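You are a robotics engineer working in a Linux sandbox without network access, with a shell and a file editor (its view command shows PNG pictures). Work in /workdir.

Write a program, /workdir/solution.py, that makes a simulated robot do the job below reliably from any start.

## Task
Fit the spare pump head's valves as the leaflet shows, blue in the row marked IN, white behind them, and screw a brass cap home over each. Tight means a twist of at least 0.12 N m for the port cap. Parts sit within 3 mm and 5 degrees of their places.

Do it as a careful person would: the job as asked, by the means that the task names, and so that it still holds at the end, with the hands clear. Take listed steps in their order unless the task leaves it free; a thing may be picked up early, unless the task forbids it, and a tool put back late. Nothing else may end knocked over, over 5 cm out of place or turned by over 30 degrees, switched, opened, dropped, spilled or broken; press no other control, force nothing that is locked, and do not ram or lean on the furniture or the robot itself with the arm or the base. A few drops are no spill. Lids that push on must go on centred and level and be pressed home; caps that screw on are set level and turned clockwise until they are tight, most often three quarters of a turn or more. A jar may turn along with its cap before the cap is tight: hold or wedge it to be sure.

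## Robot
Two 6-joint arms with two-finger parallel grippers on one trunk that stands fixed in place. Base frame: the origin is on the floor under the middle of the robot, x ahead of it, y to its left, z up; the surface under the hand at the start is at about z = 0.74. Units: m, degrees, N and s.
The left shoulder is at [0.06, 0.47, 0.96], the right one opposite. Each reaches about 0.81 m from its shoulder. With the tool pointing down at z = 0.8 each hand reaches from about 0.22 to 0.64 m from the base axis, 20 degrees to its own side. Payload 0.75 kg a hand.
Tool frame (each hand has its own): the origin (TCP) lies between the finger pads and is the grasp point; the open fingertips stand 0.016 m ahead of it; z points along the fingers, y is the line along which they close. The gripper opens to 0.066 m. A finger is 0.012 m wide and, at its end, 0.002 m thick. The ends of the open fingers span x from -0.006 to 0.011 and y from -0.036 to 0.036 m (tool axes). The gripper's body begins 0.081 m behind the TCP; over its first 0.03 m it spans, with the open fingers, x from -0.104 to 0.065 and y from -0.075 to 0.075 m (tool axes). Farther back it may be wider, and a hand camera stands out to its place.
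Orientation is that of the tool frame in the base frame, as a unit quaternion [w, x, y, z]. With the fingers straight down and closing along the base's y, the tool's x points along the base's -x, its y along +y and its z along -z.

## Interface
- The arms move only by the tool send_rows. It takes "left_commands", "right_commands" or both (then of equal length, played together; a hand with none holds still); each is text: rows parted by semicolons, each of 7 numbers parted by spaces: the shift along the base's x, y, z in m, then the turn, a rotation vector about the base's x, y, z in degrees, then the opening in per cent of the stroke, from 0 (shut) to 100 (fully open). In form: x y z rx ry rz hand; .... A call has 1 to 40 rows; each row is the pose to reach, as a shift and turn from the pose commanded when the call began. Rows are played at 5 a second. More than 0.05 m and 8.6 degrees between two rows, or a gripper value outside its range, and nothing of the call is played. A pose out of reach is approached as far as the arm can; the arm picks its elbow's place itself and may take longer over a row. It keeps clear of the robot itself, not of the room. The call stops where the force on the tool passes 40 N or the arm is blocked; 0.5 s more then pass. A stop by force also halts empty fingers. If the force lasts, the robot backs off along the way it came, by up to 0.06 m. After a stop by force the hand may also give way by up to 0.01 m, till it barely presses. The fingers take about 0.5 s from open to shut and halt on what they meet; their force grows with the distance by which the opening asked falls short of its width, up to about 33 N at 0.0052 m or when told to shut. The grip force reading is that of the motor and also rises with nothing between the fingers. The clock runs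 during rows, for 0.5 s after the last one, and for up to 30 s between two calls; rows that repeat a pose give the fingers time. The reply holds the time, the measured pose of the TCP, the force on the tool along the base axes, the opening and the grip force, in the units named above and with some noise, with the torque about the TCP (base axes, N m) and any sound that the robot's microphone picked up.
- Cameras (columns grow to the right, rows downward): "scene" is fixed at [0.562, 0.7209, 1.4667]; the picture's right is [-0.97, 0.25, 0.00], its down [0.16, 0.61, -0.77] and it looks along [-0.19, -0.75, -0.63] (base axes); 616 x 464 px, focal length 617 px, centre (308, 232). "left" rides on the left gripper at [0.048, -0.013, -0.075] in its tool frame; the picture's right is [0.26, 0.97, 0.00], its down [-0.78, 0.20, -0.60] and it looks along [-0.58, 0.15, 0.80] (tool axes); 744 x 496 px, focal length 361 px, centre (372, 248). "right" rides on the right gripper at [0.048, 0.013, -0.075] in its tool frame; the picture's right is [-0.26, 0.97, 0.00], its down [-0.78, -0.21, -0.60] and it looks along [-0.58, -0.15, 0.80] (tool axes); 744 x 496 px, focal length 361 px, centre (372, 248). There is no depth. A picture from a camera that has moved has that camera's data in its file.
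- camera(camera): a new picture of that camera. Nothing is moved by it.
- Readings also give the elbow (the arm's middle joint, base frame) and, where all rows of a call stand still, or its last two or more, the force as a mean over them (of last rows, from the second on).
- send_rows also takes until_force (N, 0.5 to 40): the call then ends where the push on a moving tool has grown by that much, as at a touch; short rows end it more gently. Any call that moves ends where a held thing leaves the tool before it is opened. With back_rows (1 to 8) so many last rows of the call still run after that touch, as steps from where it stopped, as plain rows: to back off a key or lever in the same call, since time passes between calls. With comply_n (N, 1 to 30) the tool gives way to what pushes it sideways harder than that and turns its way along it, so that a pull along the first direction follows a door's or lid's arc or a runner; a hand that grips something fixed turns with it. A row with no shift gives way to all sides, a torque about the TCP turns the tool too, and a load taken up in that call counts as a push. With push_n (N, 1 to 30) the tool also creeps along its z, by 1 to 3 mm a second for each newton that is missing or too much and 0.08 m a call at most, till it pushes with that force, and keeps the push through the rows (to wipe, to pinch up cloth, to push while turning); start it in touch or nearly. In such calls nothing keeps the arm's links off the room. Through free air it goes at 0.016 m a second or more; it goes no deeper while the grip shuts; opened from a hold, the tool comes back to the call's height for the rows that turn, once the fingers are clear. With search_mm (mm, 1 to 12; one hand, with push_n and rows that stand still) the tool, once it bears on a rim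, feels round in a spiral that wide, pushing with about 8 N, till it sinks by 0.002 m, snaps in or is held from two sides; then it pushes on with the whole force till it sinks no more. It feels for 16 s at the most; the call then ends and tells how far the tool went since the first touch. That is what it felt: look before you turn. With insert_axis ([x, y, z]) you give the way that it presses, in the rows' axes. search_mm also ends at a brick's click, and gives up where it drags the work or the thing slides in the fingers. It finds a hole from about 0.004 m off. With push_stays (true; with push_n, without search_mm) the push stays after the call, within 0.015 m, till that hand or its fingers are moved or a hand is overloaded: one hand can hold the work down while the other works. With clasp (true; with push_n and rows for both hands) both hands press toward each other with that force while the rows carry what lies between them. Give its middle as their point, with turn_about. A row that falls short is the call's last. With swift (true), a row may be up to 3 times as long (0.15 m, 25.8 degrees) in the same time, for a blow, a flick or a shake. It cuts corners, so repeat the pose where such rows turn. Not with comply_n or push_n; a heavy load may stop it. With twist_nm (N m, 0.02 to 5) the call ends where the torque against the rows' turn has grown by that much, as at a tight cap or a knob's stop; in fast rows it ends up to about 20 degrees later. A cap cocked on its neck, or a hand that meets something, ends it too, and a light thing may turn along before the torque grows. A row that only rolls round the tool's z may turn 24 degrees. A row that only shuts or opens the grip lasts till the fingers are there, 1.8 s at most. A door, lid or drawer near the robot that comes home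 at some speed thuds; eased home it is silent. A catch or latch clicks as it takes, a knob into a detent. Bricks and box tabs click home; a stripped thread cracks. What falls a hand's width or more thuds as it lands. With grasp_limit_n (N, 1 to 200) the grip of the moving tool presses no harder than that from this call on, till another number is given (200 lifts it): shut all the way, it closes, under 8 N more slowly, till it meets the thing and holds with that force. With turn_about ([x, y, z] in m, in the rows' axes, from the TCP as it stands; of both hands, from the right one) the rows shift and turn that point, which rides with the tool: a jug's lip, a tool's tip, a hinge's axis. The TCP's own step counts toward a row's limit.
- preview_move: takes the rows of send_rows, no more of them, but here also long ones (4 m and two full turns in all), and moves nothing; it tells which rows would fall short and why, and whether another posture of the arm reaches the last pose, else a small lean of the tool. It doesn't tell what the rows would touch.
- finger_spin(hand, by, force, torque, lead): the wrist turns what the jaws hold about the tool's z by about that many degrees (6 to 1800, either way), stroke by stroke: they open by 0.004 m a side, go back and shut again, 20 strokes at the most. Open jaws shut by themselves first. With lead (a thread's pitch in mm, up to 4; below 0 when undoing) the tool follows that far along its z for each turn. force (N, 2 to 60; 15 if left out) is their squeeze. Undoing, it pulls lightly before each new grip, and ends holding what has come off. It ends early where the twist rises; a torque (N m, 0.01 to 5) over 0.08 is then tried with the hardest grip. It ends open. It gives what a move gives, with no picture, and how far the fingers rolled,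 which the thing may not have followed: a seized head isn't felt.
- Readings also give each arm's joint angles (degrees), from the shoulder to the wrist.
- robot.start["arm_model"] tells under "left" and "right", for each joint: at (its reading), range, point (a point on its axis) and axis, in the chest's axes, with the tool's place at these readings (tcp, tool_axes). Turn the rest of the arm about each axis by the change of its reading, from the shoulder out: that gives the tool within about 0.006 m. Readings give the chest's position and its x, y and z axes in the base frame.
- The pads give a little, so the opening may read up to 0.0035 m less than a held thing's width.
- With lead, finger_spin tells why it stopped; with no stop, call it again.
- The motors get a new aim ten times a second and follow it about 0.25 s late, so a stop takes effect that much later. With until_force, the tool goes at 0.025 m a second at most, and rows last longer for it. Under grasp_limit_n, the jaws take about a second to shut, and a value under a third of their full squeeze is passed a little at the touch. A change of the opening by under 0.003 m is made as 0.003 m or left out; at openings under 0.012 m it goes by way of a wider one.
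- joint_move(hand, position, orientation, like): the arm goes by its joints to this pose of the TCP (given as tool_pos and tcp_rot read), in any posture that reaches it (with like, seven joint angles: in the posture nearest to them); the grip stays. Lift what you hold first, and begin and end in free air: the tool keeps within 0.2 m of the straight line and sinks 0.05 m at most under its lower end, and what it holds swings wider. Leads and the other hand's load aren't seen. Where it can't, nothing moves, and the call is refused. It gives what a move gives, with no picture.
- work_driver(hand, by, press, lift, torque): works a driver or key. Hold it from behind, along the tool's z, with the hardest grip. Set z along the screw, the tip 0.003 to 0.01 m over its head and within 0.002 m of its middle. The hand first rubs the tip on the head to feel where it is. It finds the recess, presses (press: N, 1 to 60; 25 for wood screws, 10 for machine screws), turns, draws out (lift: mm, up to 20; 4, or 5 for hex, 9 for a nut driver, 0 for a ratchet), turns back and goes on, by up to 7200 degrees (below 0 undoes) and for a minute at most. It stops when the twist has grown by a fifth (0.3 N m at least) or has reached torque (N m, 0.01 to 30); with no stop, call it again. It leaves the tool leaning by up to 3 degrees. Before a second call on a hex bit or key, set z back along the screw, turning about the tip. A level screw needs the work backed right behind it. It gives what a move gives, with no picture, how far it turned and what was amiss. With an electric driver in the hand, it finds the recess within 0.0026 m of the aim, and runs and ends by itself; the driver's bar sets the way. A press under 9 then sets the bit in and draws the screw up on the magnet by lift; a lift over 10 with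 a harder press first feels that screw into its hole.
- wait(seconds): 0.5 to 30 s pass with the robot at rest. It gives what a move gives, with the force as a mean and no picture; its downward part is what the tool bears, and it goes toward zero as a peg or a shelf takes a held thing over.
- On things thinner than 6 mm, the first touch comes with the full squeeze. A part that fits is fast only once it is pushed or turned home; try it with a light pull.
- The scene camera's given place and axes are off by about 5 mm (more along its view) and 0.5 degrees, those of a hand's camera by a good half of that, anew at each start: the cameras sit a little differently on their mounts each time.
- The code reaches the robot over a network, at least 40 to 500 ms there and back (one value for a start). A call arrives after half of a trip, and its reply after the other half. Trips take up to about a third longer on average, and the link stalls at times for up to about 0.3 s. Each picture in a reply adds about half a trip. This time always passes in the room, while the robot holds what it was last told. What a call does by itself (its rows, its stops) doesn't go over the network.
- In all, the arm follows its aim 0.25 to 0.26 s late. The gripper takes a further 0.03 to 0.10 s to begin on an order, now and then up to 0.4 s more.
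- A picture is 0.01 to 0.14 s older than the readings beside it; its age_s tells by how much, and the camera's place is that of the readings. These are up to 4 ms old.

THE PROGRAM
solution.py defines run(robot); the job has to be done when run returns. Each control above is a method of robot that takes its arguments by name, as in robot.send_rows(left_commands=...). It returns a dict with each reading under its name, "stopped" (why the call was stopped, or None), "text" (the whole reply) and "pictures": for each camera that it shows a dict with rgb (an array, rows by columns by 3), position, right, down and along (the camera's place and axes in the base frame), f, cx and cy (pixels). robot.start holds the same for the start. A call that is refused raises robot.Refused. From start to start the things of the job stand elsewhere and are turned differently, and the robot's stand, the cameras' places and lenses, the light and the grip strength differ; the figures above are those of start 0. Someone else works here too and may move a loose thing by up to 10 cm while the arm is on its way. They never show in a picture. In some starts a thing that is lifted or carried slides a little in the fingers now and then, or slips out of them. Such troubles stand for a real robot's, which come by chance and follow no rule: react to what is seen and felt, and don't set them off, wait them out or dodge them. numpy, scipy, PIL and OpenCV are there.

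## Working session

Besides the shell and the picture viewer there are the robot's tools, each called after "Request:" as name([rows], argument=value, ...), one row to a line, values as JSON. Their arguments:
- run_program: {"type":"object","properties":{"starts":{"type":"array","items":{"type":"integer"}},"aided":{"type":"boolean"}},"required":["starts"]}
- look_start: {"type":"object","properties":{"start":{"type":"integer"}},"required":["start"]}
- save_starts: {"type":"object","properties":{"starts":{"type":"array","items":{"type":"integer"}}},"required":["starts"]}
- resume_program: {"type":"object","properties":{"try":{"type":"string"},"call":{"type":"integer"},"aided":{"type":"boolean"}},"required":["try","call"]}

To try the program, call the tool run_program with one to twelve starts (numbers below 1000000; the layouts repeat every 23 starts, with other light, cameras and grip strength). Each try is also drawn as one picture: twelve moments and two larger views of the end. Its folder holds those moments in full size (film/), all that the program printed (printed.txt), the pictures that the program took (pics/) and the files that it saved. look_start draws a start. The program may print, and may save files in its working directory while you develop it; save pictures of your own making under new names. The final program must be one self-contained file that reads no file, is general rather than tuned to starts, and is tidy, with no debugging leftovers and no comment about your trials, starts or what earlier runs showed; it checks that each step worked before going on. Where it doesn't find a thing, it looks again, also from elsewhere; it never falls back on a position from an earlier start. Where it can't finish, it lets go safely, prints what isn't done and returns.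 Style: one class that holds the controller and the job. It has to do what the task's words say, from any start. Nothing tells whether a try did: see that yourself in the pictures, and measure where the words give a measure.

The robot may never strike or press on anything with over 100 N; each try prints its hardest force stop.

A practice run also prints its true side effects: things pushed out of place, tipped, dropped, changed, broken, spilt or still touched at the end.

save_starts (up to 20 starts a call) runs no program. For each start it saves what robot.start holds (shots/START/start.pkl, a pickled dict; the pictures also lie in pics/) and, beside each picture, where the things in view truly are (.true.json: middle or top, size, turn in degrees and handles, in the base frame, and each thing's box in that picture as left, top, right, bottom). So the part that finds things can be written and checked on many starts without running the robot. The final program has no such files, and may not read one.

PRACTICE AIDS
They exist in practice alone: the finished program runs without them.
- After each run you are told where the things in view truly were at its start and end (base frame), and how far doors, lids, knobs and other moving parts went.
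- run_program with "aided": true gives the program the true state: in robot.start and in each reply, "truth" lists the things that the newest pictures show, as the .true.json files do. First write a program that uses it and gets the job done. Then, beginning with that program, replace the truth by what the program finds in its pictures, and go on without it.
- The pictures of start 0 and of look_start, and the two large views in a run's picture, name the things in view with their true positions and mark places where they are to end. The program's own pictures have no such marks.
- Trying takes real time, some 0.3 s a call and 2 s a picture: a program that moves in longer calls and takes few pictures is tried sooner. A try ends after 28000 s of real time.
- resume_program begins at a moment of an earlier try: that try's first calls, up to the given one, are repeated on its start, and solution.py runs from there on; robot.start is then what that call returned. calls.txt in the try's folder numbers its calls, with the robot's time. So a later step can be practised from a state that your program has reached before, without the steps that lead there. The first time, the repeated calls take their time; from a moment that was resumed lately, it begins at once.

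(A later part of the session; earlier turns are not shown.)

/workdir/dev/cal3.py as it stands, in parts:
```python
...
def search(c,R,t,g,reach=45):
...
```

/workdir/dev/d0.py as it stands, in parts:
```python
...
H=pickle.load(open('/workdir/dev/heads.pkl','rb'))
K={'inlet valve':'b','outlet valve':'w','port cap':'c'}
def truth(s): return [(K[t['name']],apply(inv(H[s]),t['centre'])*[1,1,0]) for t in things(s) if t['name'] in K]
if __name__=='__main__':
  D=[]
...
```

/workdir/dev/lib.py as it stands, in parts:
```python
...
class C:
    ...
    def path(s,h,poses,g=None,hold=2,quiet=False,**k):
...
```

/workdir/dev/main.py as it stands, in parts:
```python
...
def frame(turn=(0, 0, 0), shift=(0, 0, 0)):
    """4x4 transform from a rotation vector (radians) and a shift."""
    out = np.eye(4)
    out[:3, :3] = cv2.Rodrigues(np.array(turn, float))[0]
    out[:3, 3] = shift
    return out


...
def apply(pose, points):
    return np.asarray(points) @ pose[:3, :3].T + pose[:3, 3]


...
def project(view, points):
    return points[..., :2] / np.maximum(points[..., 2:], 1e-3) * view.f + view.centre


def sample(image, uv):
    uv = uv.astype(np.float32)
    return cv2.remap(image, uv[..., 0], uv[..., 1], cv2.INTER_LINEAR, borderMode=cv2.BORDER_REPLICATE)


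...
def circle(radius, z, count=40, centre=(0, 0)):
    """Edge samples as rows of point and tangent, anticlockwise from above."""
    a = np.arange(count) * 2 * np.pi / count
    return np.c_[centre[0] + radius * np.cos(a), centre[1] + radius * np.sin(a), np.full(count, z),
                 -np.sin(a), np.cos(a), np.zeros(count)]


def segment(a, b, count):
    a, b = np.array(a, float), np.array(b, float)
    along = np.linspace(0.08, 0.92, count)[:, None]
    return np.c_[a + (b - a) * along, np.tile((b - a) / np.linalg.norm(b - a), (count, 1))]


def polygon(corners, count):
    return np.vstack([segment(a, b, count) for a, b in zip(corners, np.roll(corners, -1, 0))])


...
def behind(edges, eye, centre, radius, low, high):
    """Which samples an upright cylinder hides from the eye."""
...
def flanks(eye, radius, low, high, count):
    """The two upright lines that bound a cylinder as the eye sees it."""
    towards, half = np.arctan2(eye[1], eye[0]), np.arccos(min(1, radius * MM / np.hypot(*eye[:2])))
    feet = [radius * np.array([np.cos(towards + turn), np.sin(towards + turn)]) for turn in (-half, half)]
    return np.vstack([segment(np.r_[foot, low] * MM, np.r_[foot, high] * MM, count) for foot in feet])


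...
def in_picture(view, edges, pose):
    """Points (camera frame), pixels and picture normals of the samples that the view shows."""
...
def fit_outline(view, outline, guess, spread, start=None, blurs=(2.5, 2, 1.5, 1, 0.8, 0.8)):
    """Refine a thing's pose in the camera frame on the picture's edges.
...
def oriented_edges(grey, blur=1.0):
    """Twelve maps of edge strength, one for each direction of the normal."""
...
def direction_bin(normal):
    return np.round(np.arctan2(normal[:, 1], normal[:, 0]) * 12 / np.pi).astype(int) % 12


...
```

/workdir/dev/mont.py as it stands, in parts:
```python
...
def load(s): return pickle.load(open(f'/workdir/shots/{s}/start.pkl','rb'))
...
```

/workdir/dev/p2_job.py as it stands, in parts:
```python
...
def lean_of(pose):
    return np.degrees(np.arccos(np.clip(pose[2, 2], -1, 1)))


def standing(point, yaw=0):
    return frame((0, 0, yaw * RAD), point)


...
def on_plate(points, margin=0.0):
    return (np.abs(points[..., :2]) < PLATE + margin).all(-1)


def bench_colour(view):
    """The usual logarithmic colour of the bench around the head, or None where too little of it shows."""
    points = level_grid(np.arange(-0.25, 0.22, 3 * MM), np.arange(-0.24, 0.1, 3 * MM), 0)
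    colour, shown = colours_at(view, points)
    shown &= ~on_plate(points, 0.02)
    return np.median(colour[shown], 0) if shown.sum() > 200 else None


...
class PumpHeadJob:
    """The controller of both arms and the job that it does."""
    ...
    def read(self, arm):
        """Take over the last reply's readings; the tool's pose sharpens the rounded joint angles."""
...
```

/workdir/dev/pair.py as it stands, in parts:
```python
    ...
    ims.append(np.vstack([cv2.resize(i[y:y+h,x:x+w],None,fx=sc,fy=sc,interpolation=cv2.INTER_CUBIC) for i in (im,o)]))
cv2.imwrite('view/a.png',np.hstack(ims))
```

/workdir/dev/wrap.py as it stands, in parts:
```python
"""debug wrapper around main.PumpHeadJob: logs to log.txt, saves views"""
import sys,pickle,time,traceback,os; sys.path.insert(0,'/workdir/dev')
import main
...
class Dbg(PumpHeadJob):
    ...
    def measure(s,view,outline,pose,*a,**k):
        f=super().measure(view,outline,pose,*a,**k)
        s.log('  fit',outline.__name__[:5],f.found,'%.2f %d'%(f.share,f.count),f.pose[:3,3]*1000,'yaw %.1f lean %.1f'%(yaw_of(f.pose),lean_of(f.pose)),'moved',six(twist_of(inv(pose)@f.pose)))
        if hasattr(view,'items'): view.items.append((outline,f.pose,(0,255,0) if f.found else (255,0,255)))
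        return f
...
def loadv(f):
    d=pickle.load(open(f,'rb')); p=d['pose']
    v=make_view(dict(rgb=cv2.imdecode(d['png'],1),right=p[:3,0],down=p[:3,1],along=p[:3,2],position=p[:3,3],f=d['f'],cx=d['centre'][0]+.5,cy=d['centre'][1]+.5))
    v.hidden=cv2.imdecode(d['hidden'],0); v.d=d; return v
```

```bash
cd /workdir; grep -h "DATA" runs/020_start*/log.txt; grep -m2 HOVER runs/020_start4/log.txt; python3 - <<'E'
import sys,re,glob; sys.path.insert(0,'dev')
import os; os.chdir('/tmp'); from wrap import *; os.chdir('/workdir')
ims=[]
for r in (4,8,9,18):
    for l in open(f'runs/020_start{r}/log.txt'):
        m=re.search(r'HOVER (\d+) (.*)',l)
        if not m: continue
        t=eval(m[2])
        if t['tilt']==0: continue
        v=loadv(f'runs/020_start{r}/v{int(m[1]):03d}.pkl'); p=apply(v.d['base'],t['centre']); u=project(v,apply(inv(v.pose),p)).astype(int)
        im=cv2.copyMakeBorder(v.rgb.astype('u1'),100,100,100,100,0)[u[1]+30:u[1]+170,u[0]+30:u[0]+170,::-1]
        im=cv2.resize(im,None,fx=1.5,fy=1.5,interpolation=cv2.INTER_CUBIC); cv2.putText(im,f"{r}:{m[1]} {t['tilt']}",(3,15),0,0.5,(0,0,255),1); ims.append(im)
while len(ims)%7: ims.append(ims[0]*0)
cv2.imwrite('view/a.png',np.vstack([np.hstack(ims[i:i+7]) for i in range(0,len(ims),7)]))
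E
```

```text
 205 #111 DATA 37
 197 #121 DATA 38
 212 #126 DATA 37
 204 #119 DATA 37
 217 #137 HOVER 46 {'name': 'inlet valve', 'centre': [0.46, 0.246, 0.749], 'size': [0.02, 0.02, 0.026], 'yaw': -35.0, 'tilt': 100, 'foot_top_z': [0.735, 0.763]}
 219 #139 HOVER 47 {'name': 'inlet valve', 'centre': [0.356, 0.131, 0.749], 'size': [0.02, 0.02, 0.026], 'yaw': 126.0, 'tilt': 100, 'foot_top_z': [0.735, 0.763]}Traceback (most recent call last):
  File "<stdin>", line 2, in <module>
ModuleNotFoundError: No module named 'wrap'
```

View /workdir/view/a.png

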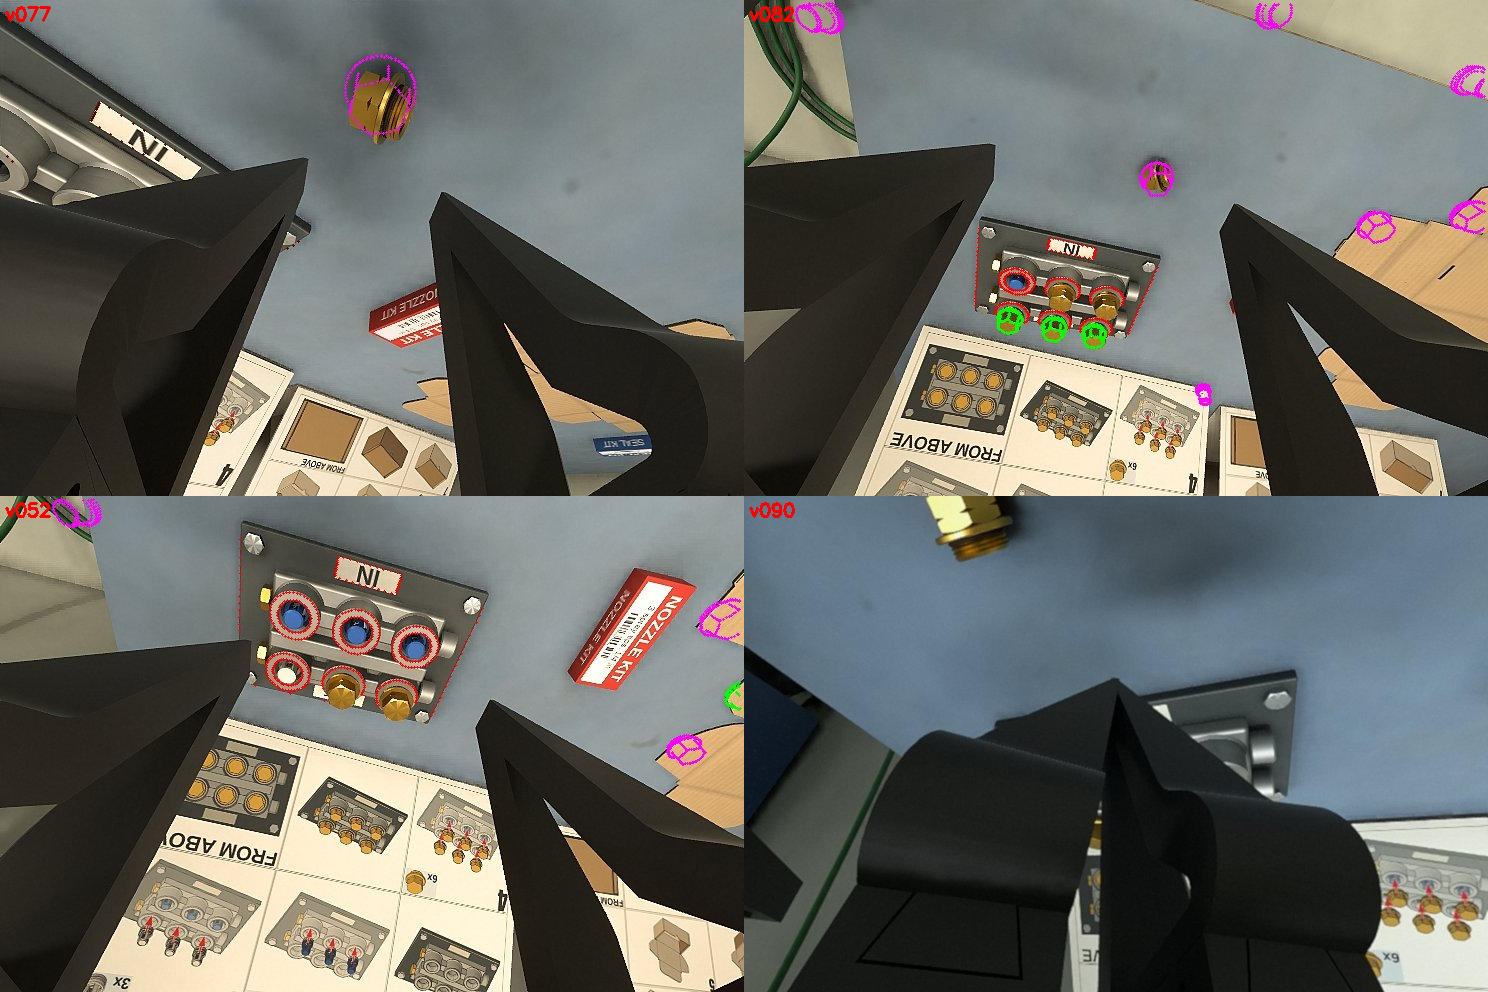

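```bash
cd /workdir; cat > dev/td.py <<'E'
import sys,re,glob,os; sys.path.insert(0,'/workdir/dev')
os.chdir('/tmp'); from wrap import *; os.chdir('/workdir')
KIND={'inlet valve':BLUE,'outlet valve':WHITE,'port cap':CAP}
def hovers():
    for r in (4,8,9,18):
        for l in open(f'runs/020_start{r}/log.txt'):
            m=re.search(r'HOVER (\d+) (.*)',l)
            if m:
                t=eval(m[2]); v=loadv(f'runs/020_start{r}/v{int(m[1]):03d}.pkl'); v.name=f'{r}:{m[1]}'
                yield v,KIND[t['name']],apply(v.d['base'],t['centre']),t['tilt']
def surveys():
    for r in (4,8,9,18):
        n=int(re.search(r'DATA (\d+)',open(f'runs/020_start{r}/log.txt').read())[1])
        for k in range(n+1,n+8):
            v=loadv(f'runs/020_start{r}/v{k:03d}.pkl'); v.name=f'{r}:{k}'; T=v.d['truth']; T=T['things'] if isinstance(T,dict) else T
            yield v,[(KIND[t['name']],apply(v.d['base'],t['centre']),t['tilt']) for t in T if t['name'] in KIND]
def crop(v,p,text,items=(),half=70,sc=1.5):
    u=project(v,apply(inv(v.pose),p)).astype(int)
    im=cv2.copyMakeBorder(v.rgb.astype('u1'),200,200,200,200,0)[u[1]+200-half:u[1]+200+half,u[0]+200-half:u[0]+200+half,::-1]
    im=cv2.resize(im,None,fx=sc,fy=sc,interpolation=cv2.INTER_CUBIC)
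    for outline,pose in items:
        pose=inv(v.pose)@pose
        for a in in_picture(v,outline(inv(pose)[:3,3]),pose)[2]: cv2.circle(im,tuple(np.round((a-u+half+.5)*sc-.5).astype(int).tolist()),0,(0,255,0),-1)
    cv2.putText(im,text,(3,15),0,0.45,(0,0,255),1); return im
def sheet(ims,cols=7):
    while len(ims)%cols: ims.append(ims[0]*0)
    cv2.imwrite('view/a.png',np.vstack([np.hstack(ims[i:i+cols]) for i in range(0,len(ims),cols)]))
if __name__=='__main__': sheet([crop(v,p,f'{v.name} {t}') for v,k,p,t in hovers() if t])
E
python3 dev/td.py
```

```text
(no output)
```

View /workdir/view/a.png

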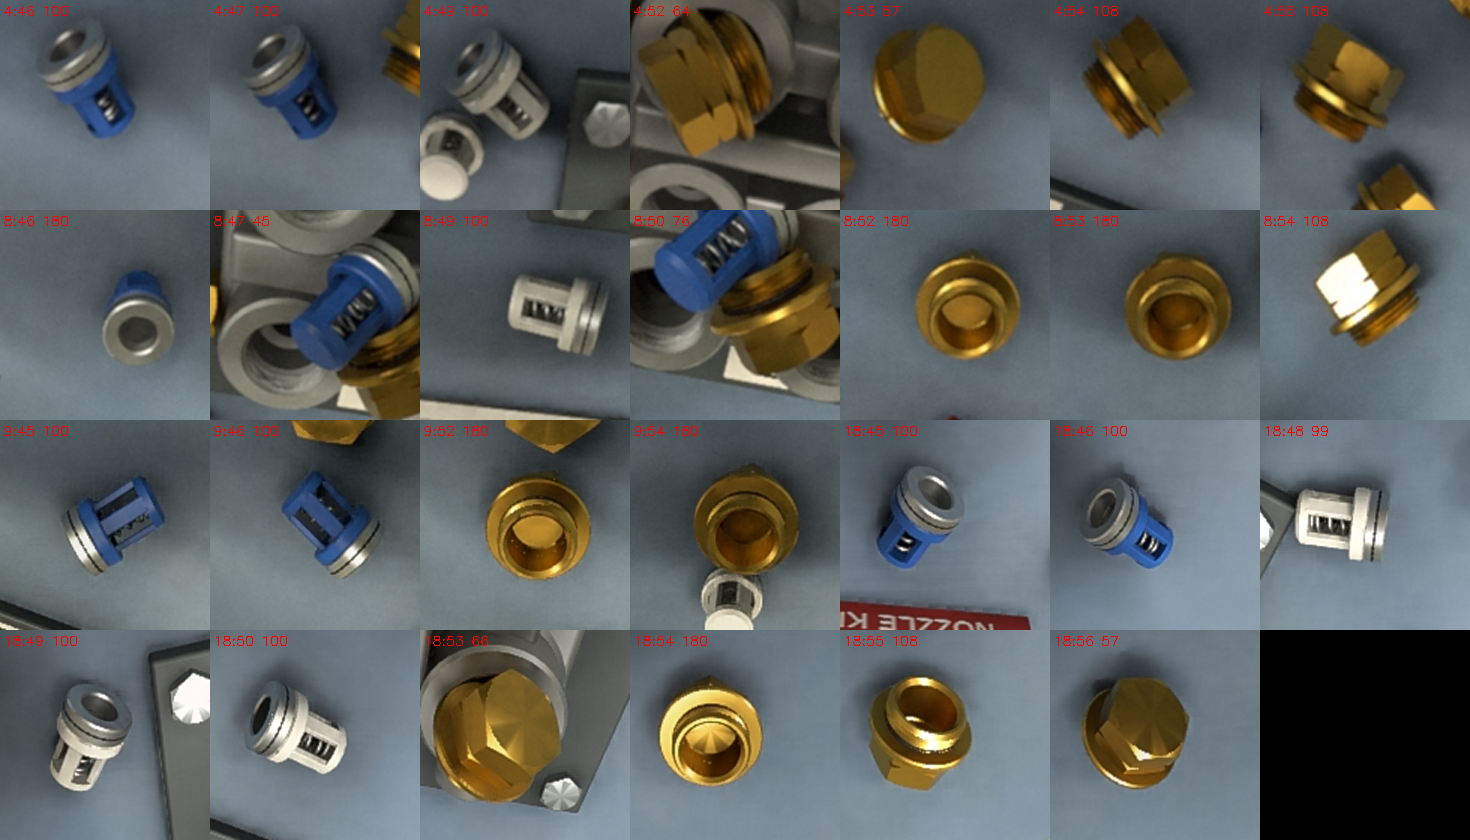

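```bash
cd /workdir; cat > dev/g2.py <<'E'
from td import *
VALVE=[(9.7,0.3,6.3),(10,6.6,9.4),(7.45,9.4,25.2)]
CAPS=[(10.8,0.4,5),(12.2,5,7.2),(15,7.2,9),(11,9,21.7)]
def turned(eye,solids,extra,skip=()):
    edges=[extra]
    for i,(r,low,high) in enumerate(solids):
        if i in skip: continue
        edges+=[circle(r*MM,low*MM,int(4*r)),circle(r*MM,high*MM,int(4*r))]
        if np.hypot(*eye[:2])>2*r*MM: edges.append(flanks(eye,r,low,high,int((high-low)/2)+1))
    edges=np.vstack(edges)
    for r,low,high in solids: edges=edges[~behind(edges,eye,(0,0),(r-0.25)*MM,(low+0.1)*MM,(high-0.1)*MM)]
    return edges
def valve2(eye): return turned(eye,VALVE,circle(5*MM,0,24))
def cap2(eye):
    angle, flat = np.arange(12) * np.pi / 6, np.arange(12) % 2
    radius = np.where(flat, 11, 12.7) * MM
    crown = np.c_[radius * np.cos(angle), radius * np.sin(angle), np.where(flat, 22, 21) * MM]
    front = (crown[1::2, :2] * (eye[:2] - crown[1::2, :2])).sum(1) > 0
    corners = [segment([*crown[2 * i, :2], 10 * MM], crown[2 * i], 7) for i in range(6) if front[i] or front[i - 1]]
    return turned(eye,CAPS,np.vstack([polygon(crown,4),*corners,circle(8*MM,0,30)]),(3,))
OUT={BLUE:valve2,WHITE:valve2,CAP:cap2}
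def posed(kind,centre,az,lean,spin=0):
    R=standing(0*UP,az)@frame((0,lean*RAD,0))@standing(0*UP,spin)
    return frame(shift=centre)@R@frame(shift=-kind.height/2*UP)
if __name__=='__main__':
  ims=[]
  for v,k,p,t in hovers():
    if v.name not in ('18:48','8:49','9:45','4:46','8:46','8:54','4:54','4:55','18:55','18:56','9:52','4:52'): continue
    fits=[PumpHeadJob.measure(v,OUT[k],posed(k,p,az,t,30),[5,5,10,2,2,2],6) for az in range(0,360,20)]
    f=max(fits,key=lambda f:f.score)
    ims.append(crop(v,p,f'{v.name} {t} {f.share:.2f} {lean_of(f.pose):.0f}',[(OUT[k],f.pose)],48,4))
  sheet(ims,4)
E
python3 dev/g2.py
```

```text
(no output)
```

View /workdir/view/a.png

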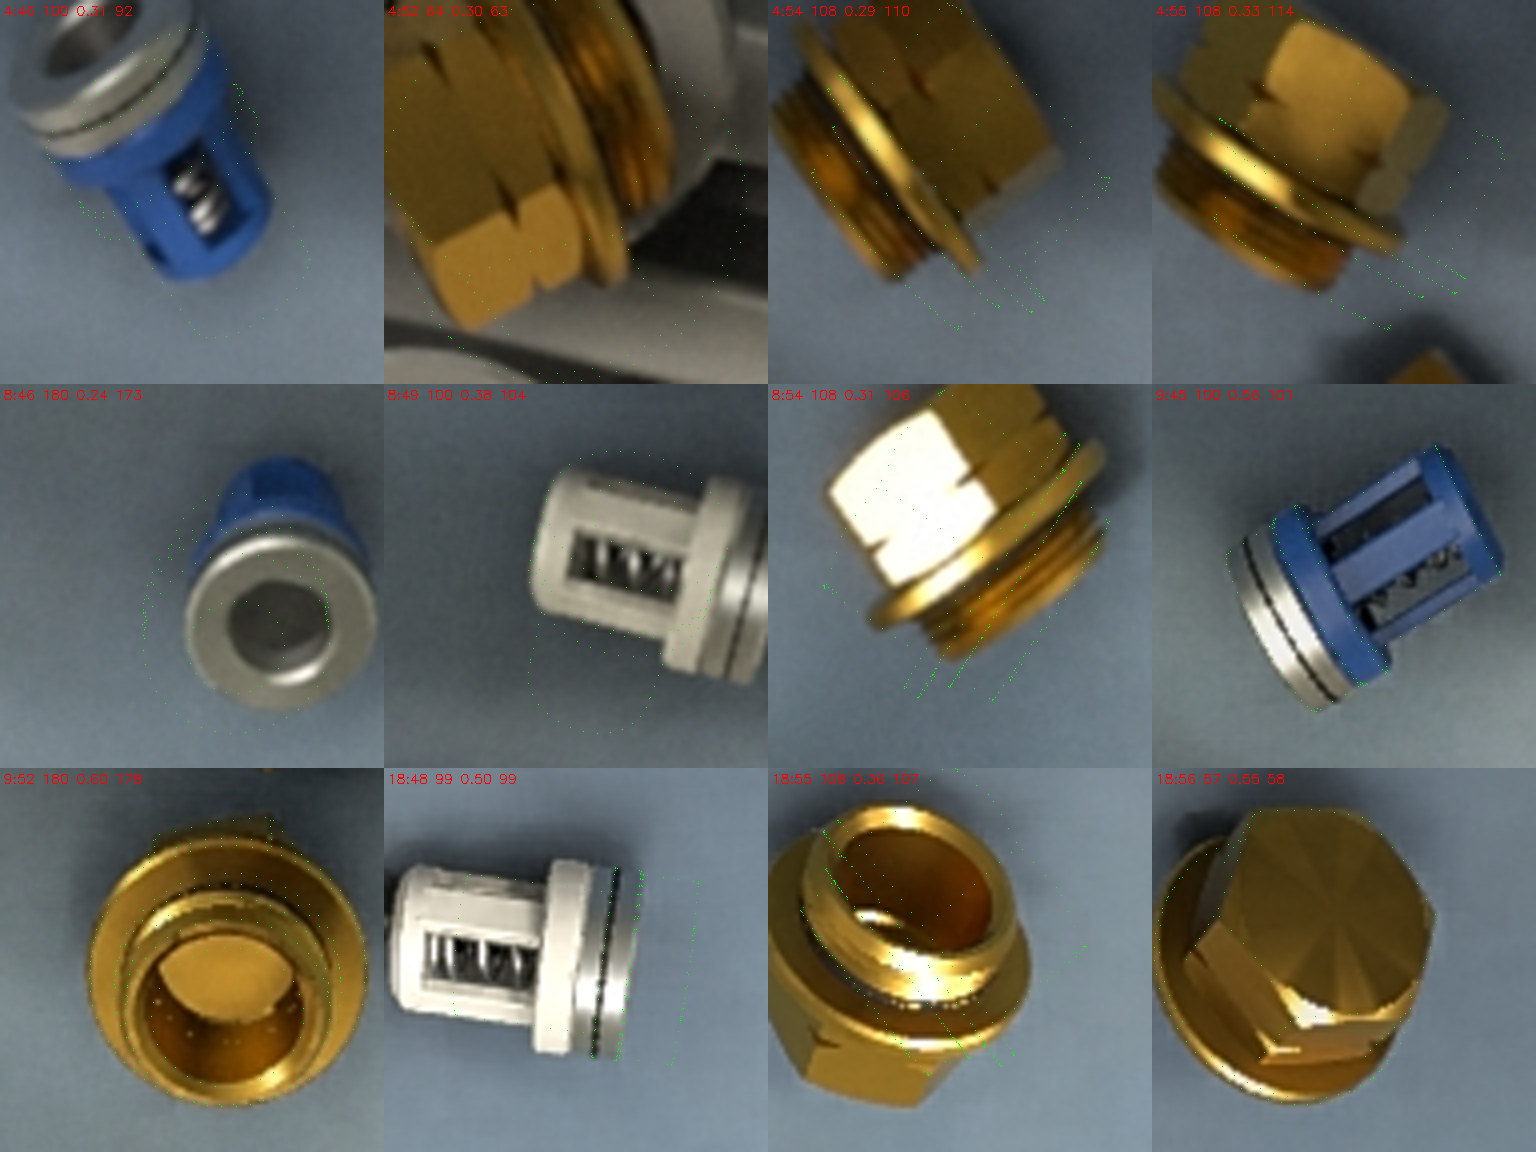

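```bash
cd /workdir; cat > dev/g3.py <<'E'
from g2 import *
import time
SOL={BLUE:VALVE,WHITE:VALVE,CAP:CAPS}
RESTS={BLUE:(0,100,180),WHITE:(0,100,180),CAP:(0,57,108,180)}
def close_up(view,point,half=56,cell=0.7*MM):
    """The part of a view around a point, scaled so that a pixel is cell wide there."""
    local=apply(inv(view.pose),point); f=local[2]/cell; scale=view.f/f
    grid=(np.dstack(np.meshgrid(*[np.arange(-half,half+1)]*2))*scale+project(view,local))
    outside=((grid<0)|(grid>np.array(view.hidden.shape[::-1])-1)).any(2)
    return SimpleNamespace(log=sample(view.log,grid),hidden=sample(view.hidden,grid)|outside,f=f,centre=half-local[:2]/local[2]*f,pose=view.pose)
def tints(colour,bench):
    red, green, blue = np.moveaxis(colour - bench, -1, 0)
    warmth = red - blue
    return {None: np.abs(warmth) < 0.11, BLUE: warmth < -0.2, CAP: (warmth > 0.45) & (green - blue > warmth / 2),
             WHITE: (warmth > 0.12) & (warmth < 0.45) & (green > -0.3)}
def silhouette(view,solids,pose):
    mask=np.zeros(view.hidden.shape,np.float32)
    for r,low,high in solids:
        points=np.vstack([circle(r*MM,z*MM,16)[:,:3] for z in (low,high)])
        cv2.fillConvexPoly(mask,cv2.convexHull(np.round(project(view,apply(pose,points))).astype(np.int32)),1)
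    return mask
def size_up(view,bench,kind,point,K=8,W=1.5,reach=18):
    eye=view.pose[:3,3]
    crop=close_up(view,point); m=tints(crop.log,bench)
    tint=((1.2*m[kind]-0.8*m[None]-0.2)*(crop.hidden==0)).astype(np.float32)
    maps=oriented_edges(crop.log.mean(2))*(crop.hidden==0)
    maps=np.pad(maps,((0,0),(reach,reach),(reach,reach)))
    at=lambda z: point+(eye-point)*(z-point[2])/(eye[2]-point[2])
    cands=[(at(12*MM),lean) for lean in RESTS[kind]]
    cands+=[(at(z*MM),lean) for z in (21,34,48) if on_plate(at(z*MM),10*MM) for lean in range(0,181,20)]
    found=[]
    for centre,lean in cands:
        for az in np.arange(0,360,15) if lean%180 else (0,15,30,45):
            pose=inv(view.pose)@posed(kind,centre,az,lean,30)
            _,points,uv,normal=in_picture(crop,OUT[kind](inv(pose)[:3,3]),pose)
            if len(uv)<40: continue
            mask=silhouette(crop,SOL[kind],pose)
            cover=cv2.matchTemplate(tint,mask[reach:-reach,reach:-reach],cv2.TM_CCORR)/(np.pi*(kind.radius/0.7/MM)**2)
            u,v=np.round(uv).astype(int).T
            votes=np.lib.stride_tricks.sliding_window_view(maps,cover.shape,(1,2))[direction_bin(normal),v,u].mean(0)
            total=cover+W*votes; j,i=np.unravel_index(total.argmax(),total.shape)
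            shift=np.r_[np.array([i-reach,j-reach])*pose[2,3]/crop.f,0]
            found.append((total[j,i],cover[j,i],votes[j,i],frame(shift=shift)@pose,lean))
    found.sort(key=lambda x:-x[0]); fits=[]
    for total,cover,votes,pose,lean in found[:K]:
        for spin in (0,30) if kind is CAP else (0,):
            f=fit_outline(view,OUT[kind],pose@standing(0*UP,spin),np.array([8*RAD]*3+[3*MM]*3))
            f.cover=(silhouette(crop,SOL[kind],f.pose)*tint).sum()/(np.pi*(kind.radius/0.7/MM)**2)
            f.pose=view.pose@f.pose; f.total=f.share+0.5*f.cover; fits.append(f)
    return sorted(fits,key=lambda f:-f.total)
if __name__=='__main__':
  ims=[]; t0=time.time()
  for v,k,p,t in hovers():
    b=bench_colour(v)
    if b is None: print(v.name,'no bench'); continue
    fs=size_up(v,b,k,p); f=fs[0]; c=apply(f.pose,k.height/2*UP)
    alt=next((g for g in fs if g.pose[:3,2]@f.pose[:3,2]<0.85),None)
    up=PumpHeadJob.measure(v,k.outline,standing(p*[1,1,0]),[0.5,0.5,8,6,6,1.5],30,(0,20,40) if k is CAP else (0,))
    print(v.name,k.name[:4],t,'->%.0f'%lean_of(f.pose),'share %.2f cover %.2f'%(f.share,f.cover),(c-p)*1000,'margin %.2f'%(f.total-alt.total) if alt else '','upright %.2f'%up.share,'BAD' if abs(lean_of(f.pose)-t)>8 else '')
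    if t: ims.append(crop(v,c,f'{v.name} {t} {f.share:.2f} {lean_of(f.pose):.0f}',[(OUT[k],f.pose)],52,2))
  sheet(ims,7); print(time.time()-t0)
E
python3 dev/g3.py
```

```text
4:46 blue 100 ->175 share 0.26 cover 0.41 [4.5 -2.1 -1.5] margin 0.04 upright 0.30 BAD
4:47 blue 100 ->96 share 0.50 cover 0.16 [6.8 -1.0 -4.4] margin 0.12 upright 0.30 
4:48 blue 0 ->1 share 0.63 cover 1.07 [7.1 -1.3 -3.1] margin 0.21 upright 0.63 
4:49 whit 100 ->98 share 0.48 cover 0.48 [6.8 -3.4 -0.1] margin 0.06 upright 0.32 
4:50 whit 0 ->5 share 0.61 cover 1.04 [7.1 -4.1 -0.2] margin 0.23 upright 0.66 
4:51 whit 0 ->1 share 0.67 cover 1.18 [6.8 -4.7 0.3] margin 0.23 upright 0.68 
4:52 cap 64 ->17 share 0.43 cover 0.90 [7.1 -0.3 -7.0] margin 0.03 upright 0.40 BAD
4:53 cap 57 ->55 share 0.58 cover 1.06 [6.2 -0.9 -5.5] margin 0.13 upright 0.42 
4:54 cap 108 ->108 share 0.51 cover 0.77 [6.8 -2.2 -3.9] margin 0.20 upright 0.24 
4:55 cap 108 ->109 share 0.49 cover 0.79 [6.6 -1.5 -4.8] margin 0.25 upright 0.32 
4:56 cap 0 ->2 share 0.64 cover 1.09 [6.3 -3.1 -3.4] margin 0.17 upright 0.66 
4:57 cap 0 ->1 share 0.62 cover 0.97 [7.1 -4.6 -1.7] margin 0.20 upright 0.66 
8:45 blue 0 ->2 share 0.63 cover 1.04 [-6.8 -4.2 -3.4] margin 0.24 upright 0.60 
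8:46 blue 180 ->177 share 0.62 cover -0.03 [-7.0 -5.7 -1.1] margin 0.33 upright 0.31 
8:47 blue 45 ->44 share 0.61 cover 0.85 [-7.4 -2.6 -0.4] margin 0.18 upright 0.22 
8:48 whit 0 ->2 share 0.66 cover 1.15 [-7.4 -2.7 1.0] margin 0.25 upright 0.66 
8:49 whit 100 ->101 share 0.59 cover 1.26 [-8.5 -4.6 3.3] margin 0.38 upright 0.26 
8:50 cap 76 ->20 share 0.40 cover 0.75 [-11.7 0.5 -1.8] margin 0.01 upright 0.45 BAD
8:51 cap 0 ->1 share 0.65 cover 1.04 [-6.1 -1.7 -4.1] margin 0.22 upright 0.68 
8:52 cap 180 ->178 share 0.56 cover 1.00 [-4.7 -4.0 -5.5] margin 0.05 upright 0.49 
8:53 cap 180 ->176 share 0.55 cover 1.00 [-6.0 -0.9 -5.4] margin 0.03 upright 0.47 
8:54 cap 108 ->113 share 0.53 cover 0.34 [-2.7 -0.3 -13.3] margin 0.18 upright 0.29 
8:55 cap 0 ->2 share 0.68 cover 1.13 [-5.9 -1.6 -4.0] margin 0.21 upright 0.71 
9:45 blue 100 ->96 share 0.55 cover 0.62 [-2.1 -2.6 1.3] margin 0.28 upright 0.31 
9:46 blue 100 ->97 share 0.55 cover 0.74 [-1.8 -3.9 1.5] margin 0.30 upright 0.32 
9:47 blue 0 ->2 share 0.74 cover 1.00 [-4.1 -3.3 -0.8] margin 0.32 upright 0.76 
9:48 whit 0 ->1 share 0.72 cover 0.82 [-3.4 -2.4 1.4] margin 0.28 upright 0.75 
9:49 whit 0 ->2 share 0.73 cover 1.15 [-3.6 -2.4 1.6] margin 0.25 upright 0.75 
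9:50 cap 0 ->2 share 0.75 cover 1.07 [-2.1 -1.4 0.3] margin 0.29 upright 0.78 
9:51 cap 0 ->2 share 0.71 cover 1.07 [-2.8 -2.2 -0.2] margin 0.23 upright 0.77 
9:52 cap 180 ->178 share 0.59 cover 1.01 [-3.6 -0.8 -2.2] margin 0.08 upright 0.53 
9:53 cap 0 ->2 share 0.76 cover 1.09 [-3.0 -1.1 -0.3] margin 0.26 upright 0.81 
9:54 cap 180 ->177 share 0.55 cover 1.02 [-2.8 0.3 -3.5] margin 0.03 upright 0.50 
18:45 blue 100 ->102 share 0.61 cover -0.00 [-2.0 9.1 -2.2] margin 0.23 upright 0.31 
18:46 blue 100 ->100 share 0.59 cover -0.07 [0.8 8.4 -0.4] margin 0.23 upright 0.34 
18:47 blue 0 ->1 share 0.75 cover 0.96 [-2.4 8.7 -3.5] margin 0.41 upright 0.71 
18:48 whit 99 ->98 share 0.55 cover 0.93 [-1.7 7.1 1.2] margin 0.30 upright 0.37 
18:49 whit 100 ->98 share 0.58 cover 0.24 [0.1 6.4 1.1] margin 0.18 upright 0.39 
18:50 whit 100 ->98 share 0.61 cover 0.51 [-2.1 4.8 -0.8] margin 0.27 upright 0.35 
18:51 cap 0 ->1 share 0.77 cover 1.01 [-4.7 6.6 -2.3] margin 0.24 upright 0.79 
18:52 cap 0 ->1 share 0.78 cover 1.03 [-4.2 7.6 -3.3] margin 0.30 upright 0.82 
18:53 cap 66 ->65 share 0.70 cover 1.00 [-3.1 7.0 -1.5] margin 0.20 upright 0.32 
18:54 cap 180 ->57 share 0.62 cover 0.98 [-2.5 7.5 0.2] margin 0.00 upright 0.54 BAD
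18:55 cap 108 ->104 share 0.55 cover 0.95 [-6.2 5.0 -4.0] margin 0.02 upright 0.42 
18:56 cap 57 ->55 share 0.68 cover 0.97 [-4.6 3.7 -4.5] margin 0.11 upright 0.56 
58.9995641708374
```

View /workdir/view/a.png

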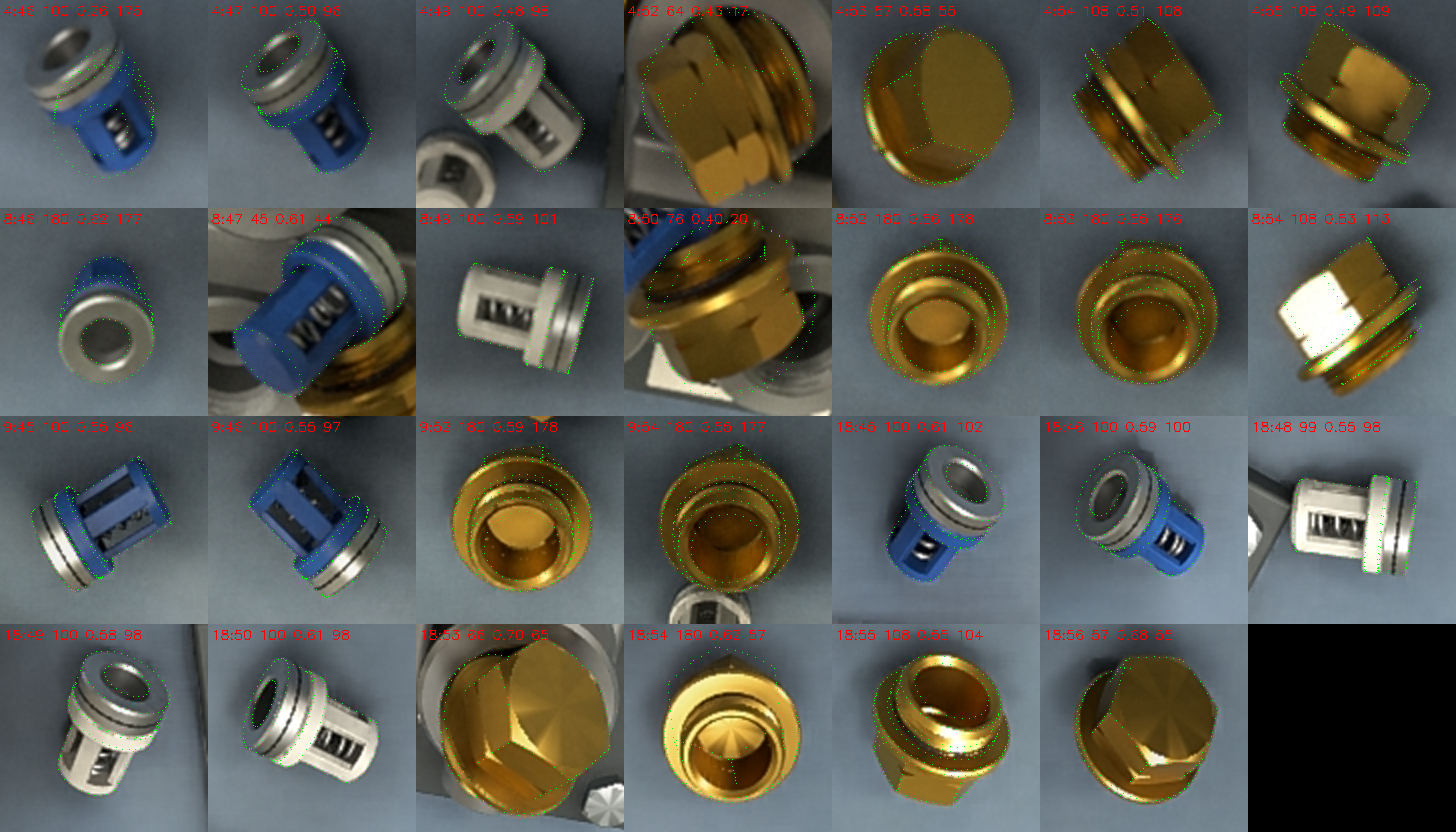

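```bash
cd /workdir; cat > dev/g4.py <<'E'
from g3 import *
import g2
if not os.path.exists('dev/tumb.pkl'):
    D=[]
    for v,k,p,t in hovers():
        fs=[f for f in size_up(v,bench_colour(v),k,p,K=30) if abs(lean_of(f.pose)-t)<8]
        if fs: D.append((v.name,fs[0].pose))
    pickle.dump(D,open('dev/tumb.pkl','wb'))
D=dict(pickle.load(open('dev/tumb.pkl','rb'))); H=[(v,k,t,D[v.name]) for v,k,p,t in hovers() if v.name in D]
# radial/axial scan: edge strength of a circle (r,z) visible from each view, averaged
for kind,sol in ((CAP,[(10,0.4,7),(14.7,7.4,8.8),(10.8,9,21.5)]),(BLUE,[(9.5,0.3,9.2),(7.1,9.4,25)])):
    R=np.arange(3,16.1,0.2); Z=np.arange(-1,27.1,0.2); acc=np.zeros((len(Z),len(R))); cnt=acc*0+1e-9
    for v,k,t,pose in H:
        if (k is CAP)!=(kind is CAP): continue
        P=inv(v.pose)@pose; eye=inv(P)[:3,3]
        gx,gy=[cv2.Sobel(v.log,-1,*d)/8 for d in ((1,0),(0,1))]
        for iz,z in enumerate(Z):
            e=np.vstack([np.c_[circle(r*MM,z*MM,36),np.full(36,i)] for i,r in enumerate(R)])
            for r,low,high in sol: e=e[~behind(e,eye,(0,0),r*MM,low*MM,high*MM)]
            if not len(e): continue
            e,pts,uv,n=in_picture(v,e,P)
            if not len(e): continue
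            g=np.sqrt(((sample(gx,uv[None])[0]*n[:,:1]+sample(gy,uv[None])[0]*n[:,1:])**2).mean(1)); g=g*g/(g*g+0.06**2)
            np.add.at(acc[iz],e[:,6].astype(int),g); np.add.at(cnt[iz],e[:,6].astype(int),1)
    im=np.where(cnt>40,acc/cnt,0); im=cv2.applyColorMap(np.clip(im*330,0,255).astype('u1'),cv2.COLORMAP_JET)
    im=cv2.resize(im,None,fx=6,fy=6,interpolation=cv2.INTER_NEAREST)
    for r in range(4,17,2): cv2.putText(im,str(r),(int((r-3)*30)-3,14),0,.4,(255,255,255),1); im[:,int((r-3)*30)+2][::4]=255
    for z in range(0,27,2): cv2.putText(im,str(z),(0,int((z+1)*30)+6),0,.4,(255,255,255),1); im[int((z+1)*30)+3][::4]=255
    cv2.imwrite(f'view/p{int(kind is CAP)}.png',im)
cv2.imwrite('view/a.png',np.hstack([cv2.imread(f'view/p{i}.png') for i in (0,1)]))
E
python3 dev/g4.py
```

```text
(no output)
```

View /workdir/view/a.png

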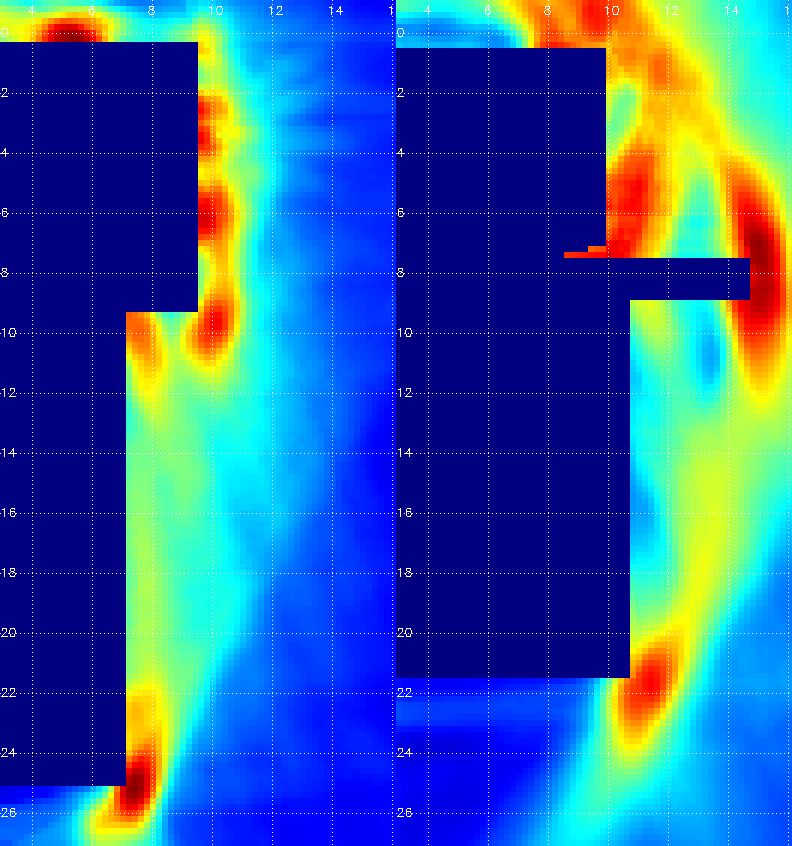

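```bash
cd /workdir; python3 - <<'E'
s=open('dev/g2.py').read()
s=s.replace("VALVE=[(9.7,0.3,6.3),(10,6.6,9.4),(7.45,9.4,25.2)]","VALVE=[(9.7,0.2,3),(10,6,9.6),(7.45,9.7,25)]").replace("CAPS=[(10.8,0.4,5),(12.2,5,7.2),(15,7.2,9),(11,9,21.7)]","CAPS=[(10.4,0.5,6.3),(15,7,8.8),(11,9,21.7)]").replace("circle(5*MM,0,24)","circle(5.3*MM,0,24)").replace("(3,))","(2,))")
open('dev/g2.py','w').write(s)
s=open('dev/g3.py').read()
s=s.replace('''    for r,low,high in solids:
        points=np.vstack([circle(r*MM,z*MM,16)[:,:3] for z in (low,high)])
        cv2.fillConvexPoly(mask,cv2.convexHull(np.round(project(view,apply(pose,points))).astype(np.int32)),1)''','''    for r,low,high in solids[::1 if inv(pose)[2,3]>0 else -1]:
        points=np.vstack([circle(r*MM,z*MM,16)[:,:3] for z in (low,high)])
        cv2.fillConvexPoly(mask,cv2.convexHull(np.round(project(view,apply(pose,points))).astype(np.int32)),float(high>4))''')
s=s.replace("1.2*m[kind]-0.8*m[None]-0.2","1.2*m[kind]-0.8*m[None]-0.2+0.6*(crop.log.min(2)>5.4)*~m[kind]")
s=s.replace("K=8,W=1.5","K=12,W=2.5")
s=s.replace("    if t: ims","    u2=PumpHeadJob.measure(v,OUT[k],standing(p*[1,1,0]),[0.5,0.5,8,6,6,1.5],30,(0,20,40) if k is CAP else (0,))\n    if t==0: print('      general upright %.2f'%u2.share,(u2.pose[:3,3]-up.pose[:3,3])*1000)\n    if t: ims")
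open('dev/g3.py','w').write(s)
E
python3 dev/g3.py
```

```text
4:46 blue 100 ->97 share 0.60 cover 0.64 [5.3 -1.0 -3.5] margin 0.45 upright 0.30 
4:47 blue 100 ->96 share 0.62 cover 0.55 [6.6 -0.7 -4.9] margin 0.44 upright 0.30 
4:48 blue 0 ->1 share 0.59 cover 1.17 [7.0 -1.3 -3.2] margin 0.52 upright 0.63 
      general upright 0.58 [0.0 -0.2 0.3]
4:49 whit 100 ->96 share 0.54 cover 0.67 [6.8 -3.2 -0.7] margin 0.31 upright 0.32 
4:50 whit 0 ->2 share 0.69 cover 1.05 [7.0 -4.5 -0.3] margin 0.54 upright 0.66 
      general upright 0.65 [0.0 0.3 -0.4]
4:51 whit 0 ->2 share 0.67 cover 1.28 [6.8 -4.4 0.1] margin 0.59 upright 0.68 
      general upright 0.64 [0.1 0.6 -0.8]
4:52 cap 64 ->24 share 0.42 cover 0.90 [7.7 -1.1 -6.1] margin 0.02 upright 0.40 BAD
4:53 cap 57 ->54 share 0.57 cover 1.07 [6.1 -0.8 -5.9] margin 0.13 upright 0.42 
4:54 cap 108 ->109 share 0.58 cover 0.77 [6.8 -2.2 -4.1] margin 0.30 upright 0.24 
4:55 cap 108 ->110 share 0.54 cover 0.79 [6.7 -1.8 -4.2] margin 0.26 upright 0.32 
4:56 cap 0 ->2 share 0.64 cover 1.09 [6.3 -3.0 -3.6] margin 0.17 upright 0.66 
      general upright 0.62 [0.0 0.3 -0.4]
4:57 cap 0 ->1 share 0.62 cover 0.97 [7.1 -4.6 -1.7] margin 0.19 upright 0.66 
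      general upright 0.61 [0.6 -0.0 -0.6]
8:45 blue 0 ->1 share 0.60 cover 1.14 [-6.9 -4.0 -3.6] margin 0.51 upright 0.60 
      general upright 0.56 [0.1 -0.1 0.2]
8:46 blue 180 ->178 share 0.64 cover 0.24 [-7.3 -5.4 -2.1] margin 0.44 upright 0.31 
8:47 blue 45 ->43 share 0.53 cover 0.90 [-7.3 -2.9 0.0] margin 0.18 upright 0.22 
8:48 whit 0 ->2 share 0.69 cover 1.22 [-7.5 -2.4 0.7] margin 0.58 upright 0.66 
      general upright 0.63 [-0.1 0.5 -0.8]
8:49 whit 100 ->99 share 0.66 cover 1.02 [-8.1 -3.2 0.8] margin 0.40 upright 0.26 
8:50 cap 76 ->20 share 0.41 cover 0.75 [-11.7 0.4 -1.6] margin 0.01 upright 0.45 BAD
8:51 cap 0 ->1 share 0.65 cover 1.04 [-6.1 -1.5 -4.2] margin 0.21 upright 0.68 
      general upright 0.65 [-0.0 0.3 -0.4]
8:52 cap 180 ->177 share 0.65 cover 1.00 [-4.4 -4.1 -5.1] margin 0.15 upright 0.49 
8:53 cap 180 ->177 share 0.60 cover 1.01 [-5.9 -1.9 -4.2] margin 0.07 upright 0.47 
8:54 cap 108 ->108 share 0.58 cover 0.54 [-4.9 -2.9 -3.7] margin 0.25 upright 0.29 
8:55 cap 0 ->2 share 0.67 cover 1.13 [-5.8 -1.5 -4.0] margin 0.21 upright 0.71 
      general upright 0.65 [0.4 0.1 -0.5]
9:45 blue 100 ->100 share 0.61 cover 0.85 [-2.3 -1.6 -0.6] margin 0.51 upright 0.31 
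9:46 blue 100 ->98 share 0.56 cover 0.98 [-1.7 -3.7 0.9] margin 0.40 upright 0.32 
9:47 blue 0 ->2 share 0.71 cover 1.13 [-4.1 -3.2 -0.9] margin 0.51 upright 0.76 
      general upright 0.67 [-0.3 0.4 -0.5]
9:48 whit 0 ->1 share 0.73 cover 0.89 [-3.4 -2.1 1.2] margin 0.45 upright 0.75 
      general upright 0.72 [-0.0 0.3 -0.4]
9:49 whit 0 ->2 share 0.77 cover 1.24 [-3.6 -2.3 1.5] margin 0.64 upright 0.75 
      general upright 0.74 [-0.1 0.4 -0.5]
9:50 cap 0 ->2 share 0.75 cover 1.07 [-2.1 -1.4 0.4] margin 0.30 upright 0.78 
      general upright 0.74 [-0.2 0.4 -0.5]
9:51 cap 0 ->2 share 0.71 cover 1.07 [-2.7 -2.3 -0.1] margin 0.24 upright 0.77 
      general upright 0.70 [-0.3 0.4 -0.5]
9:52 cap 180 ->177 share 0.69 cover 1.02 [-3.2 -1.4 -1.3] margin 0.17 upright 0.53 
9:53 cap 0 ->2 share 0.76 cover 1.09 [-2.9 -1.1 -0.3] margin 0.26 upright 0.81 
      general upright 0.74 [0.1 0.3 -0.4]
9:54 cap 180 ->179 share 0.62 cover 1.02 [-2.7 -0.2 -3.1] margin 0.10 upright 0.50 
18:45 blue 100 ->101 share 0.64 cover 0.52 [-2.3 9.1 -2.6] margin 0.57 upright 0.31 
18:46 blue 100 ->100 share 0.64 cover 0.50 [0.7 8.3 -0.4] margin 0.42 upright 0.34 
18:47 blue 0 ->1 share 0.72 cover 1.07 [-2.8 8.6 -4.0] margin 0.51 upright 0.71 
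      general upright 0.66 [0.4 0.1 0.4]
18:48 whit 99 ->96 share 0.73 cover 0.88 [-1.8 7.5 1.4] margin 0.51 upright 0.37 
18:49 whit 100 ->101 share 0.66 cover 0.57 [-0.4 6.5 0.6] margin 0.48 upright 0.39 
18:50 whit 100 ->98 share 0.64 cover 0.72 [-2.1 4.7 -0.8] margin 0.35 upright 0.35 
18:51 cap 0 ->2 share 0.77 cover 1.02 [-4.8 6.6 -2.4] margin 0.24 upright 0.79 
      general upright 0.75 [-0.6 -0.4 -0.6]
18:52 cap 0 ->1 share 0.79 cover 1.03 [-4.2 7.5 -3.2] margin 0.30 upright 0.82 
      general upright 0.78 [-0.5 -0.2 -0.5]
18:53 cap 66 ->64 share 0.70 cover 1.00 [-3.2 7.0 -1.7] margin 0.19 upright 0.32 
18:54 cap 180 ->179 share 0.73 cover 1.02 [-4.7 5.6 -4.0] margin 0.13 upright 0.54 
18:55 cap 108 ->105 share 0.66 cover 0.96 [-5.9 5.1 -3.4] margin 0.13 upright 0.42 
18:56 cap 57 ->55 share 0.67 cover 0.97 [-4.6 3.7 -4.5] margin 0.10 upright 0.56 
76.6920907497406
```

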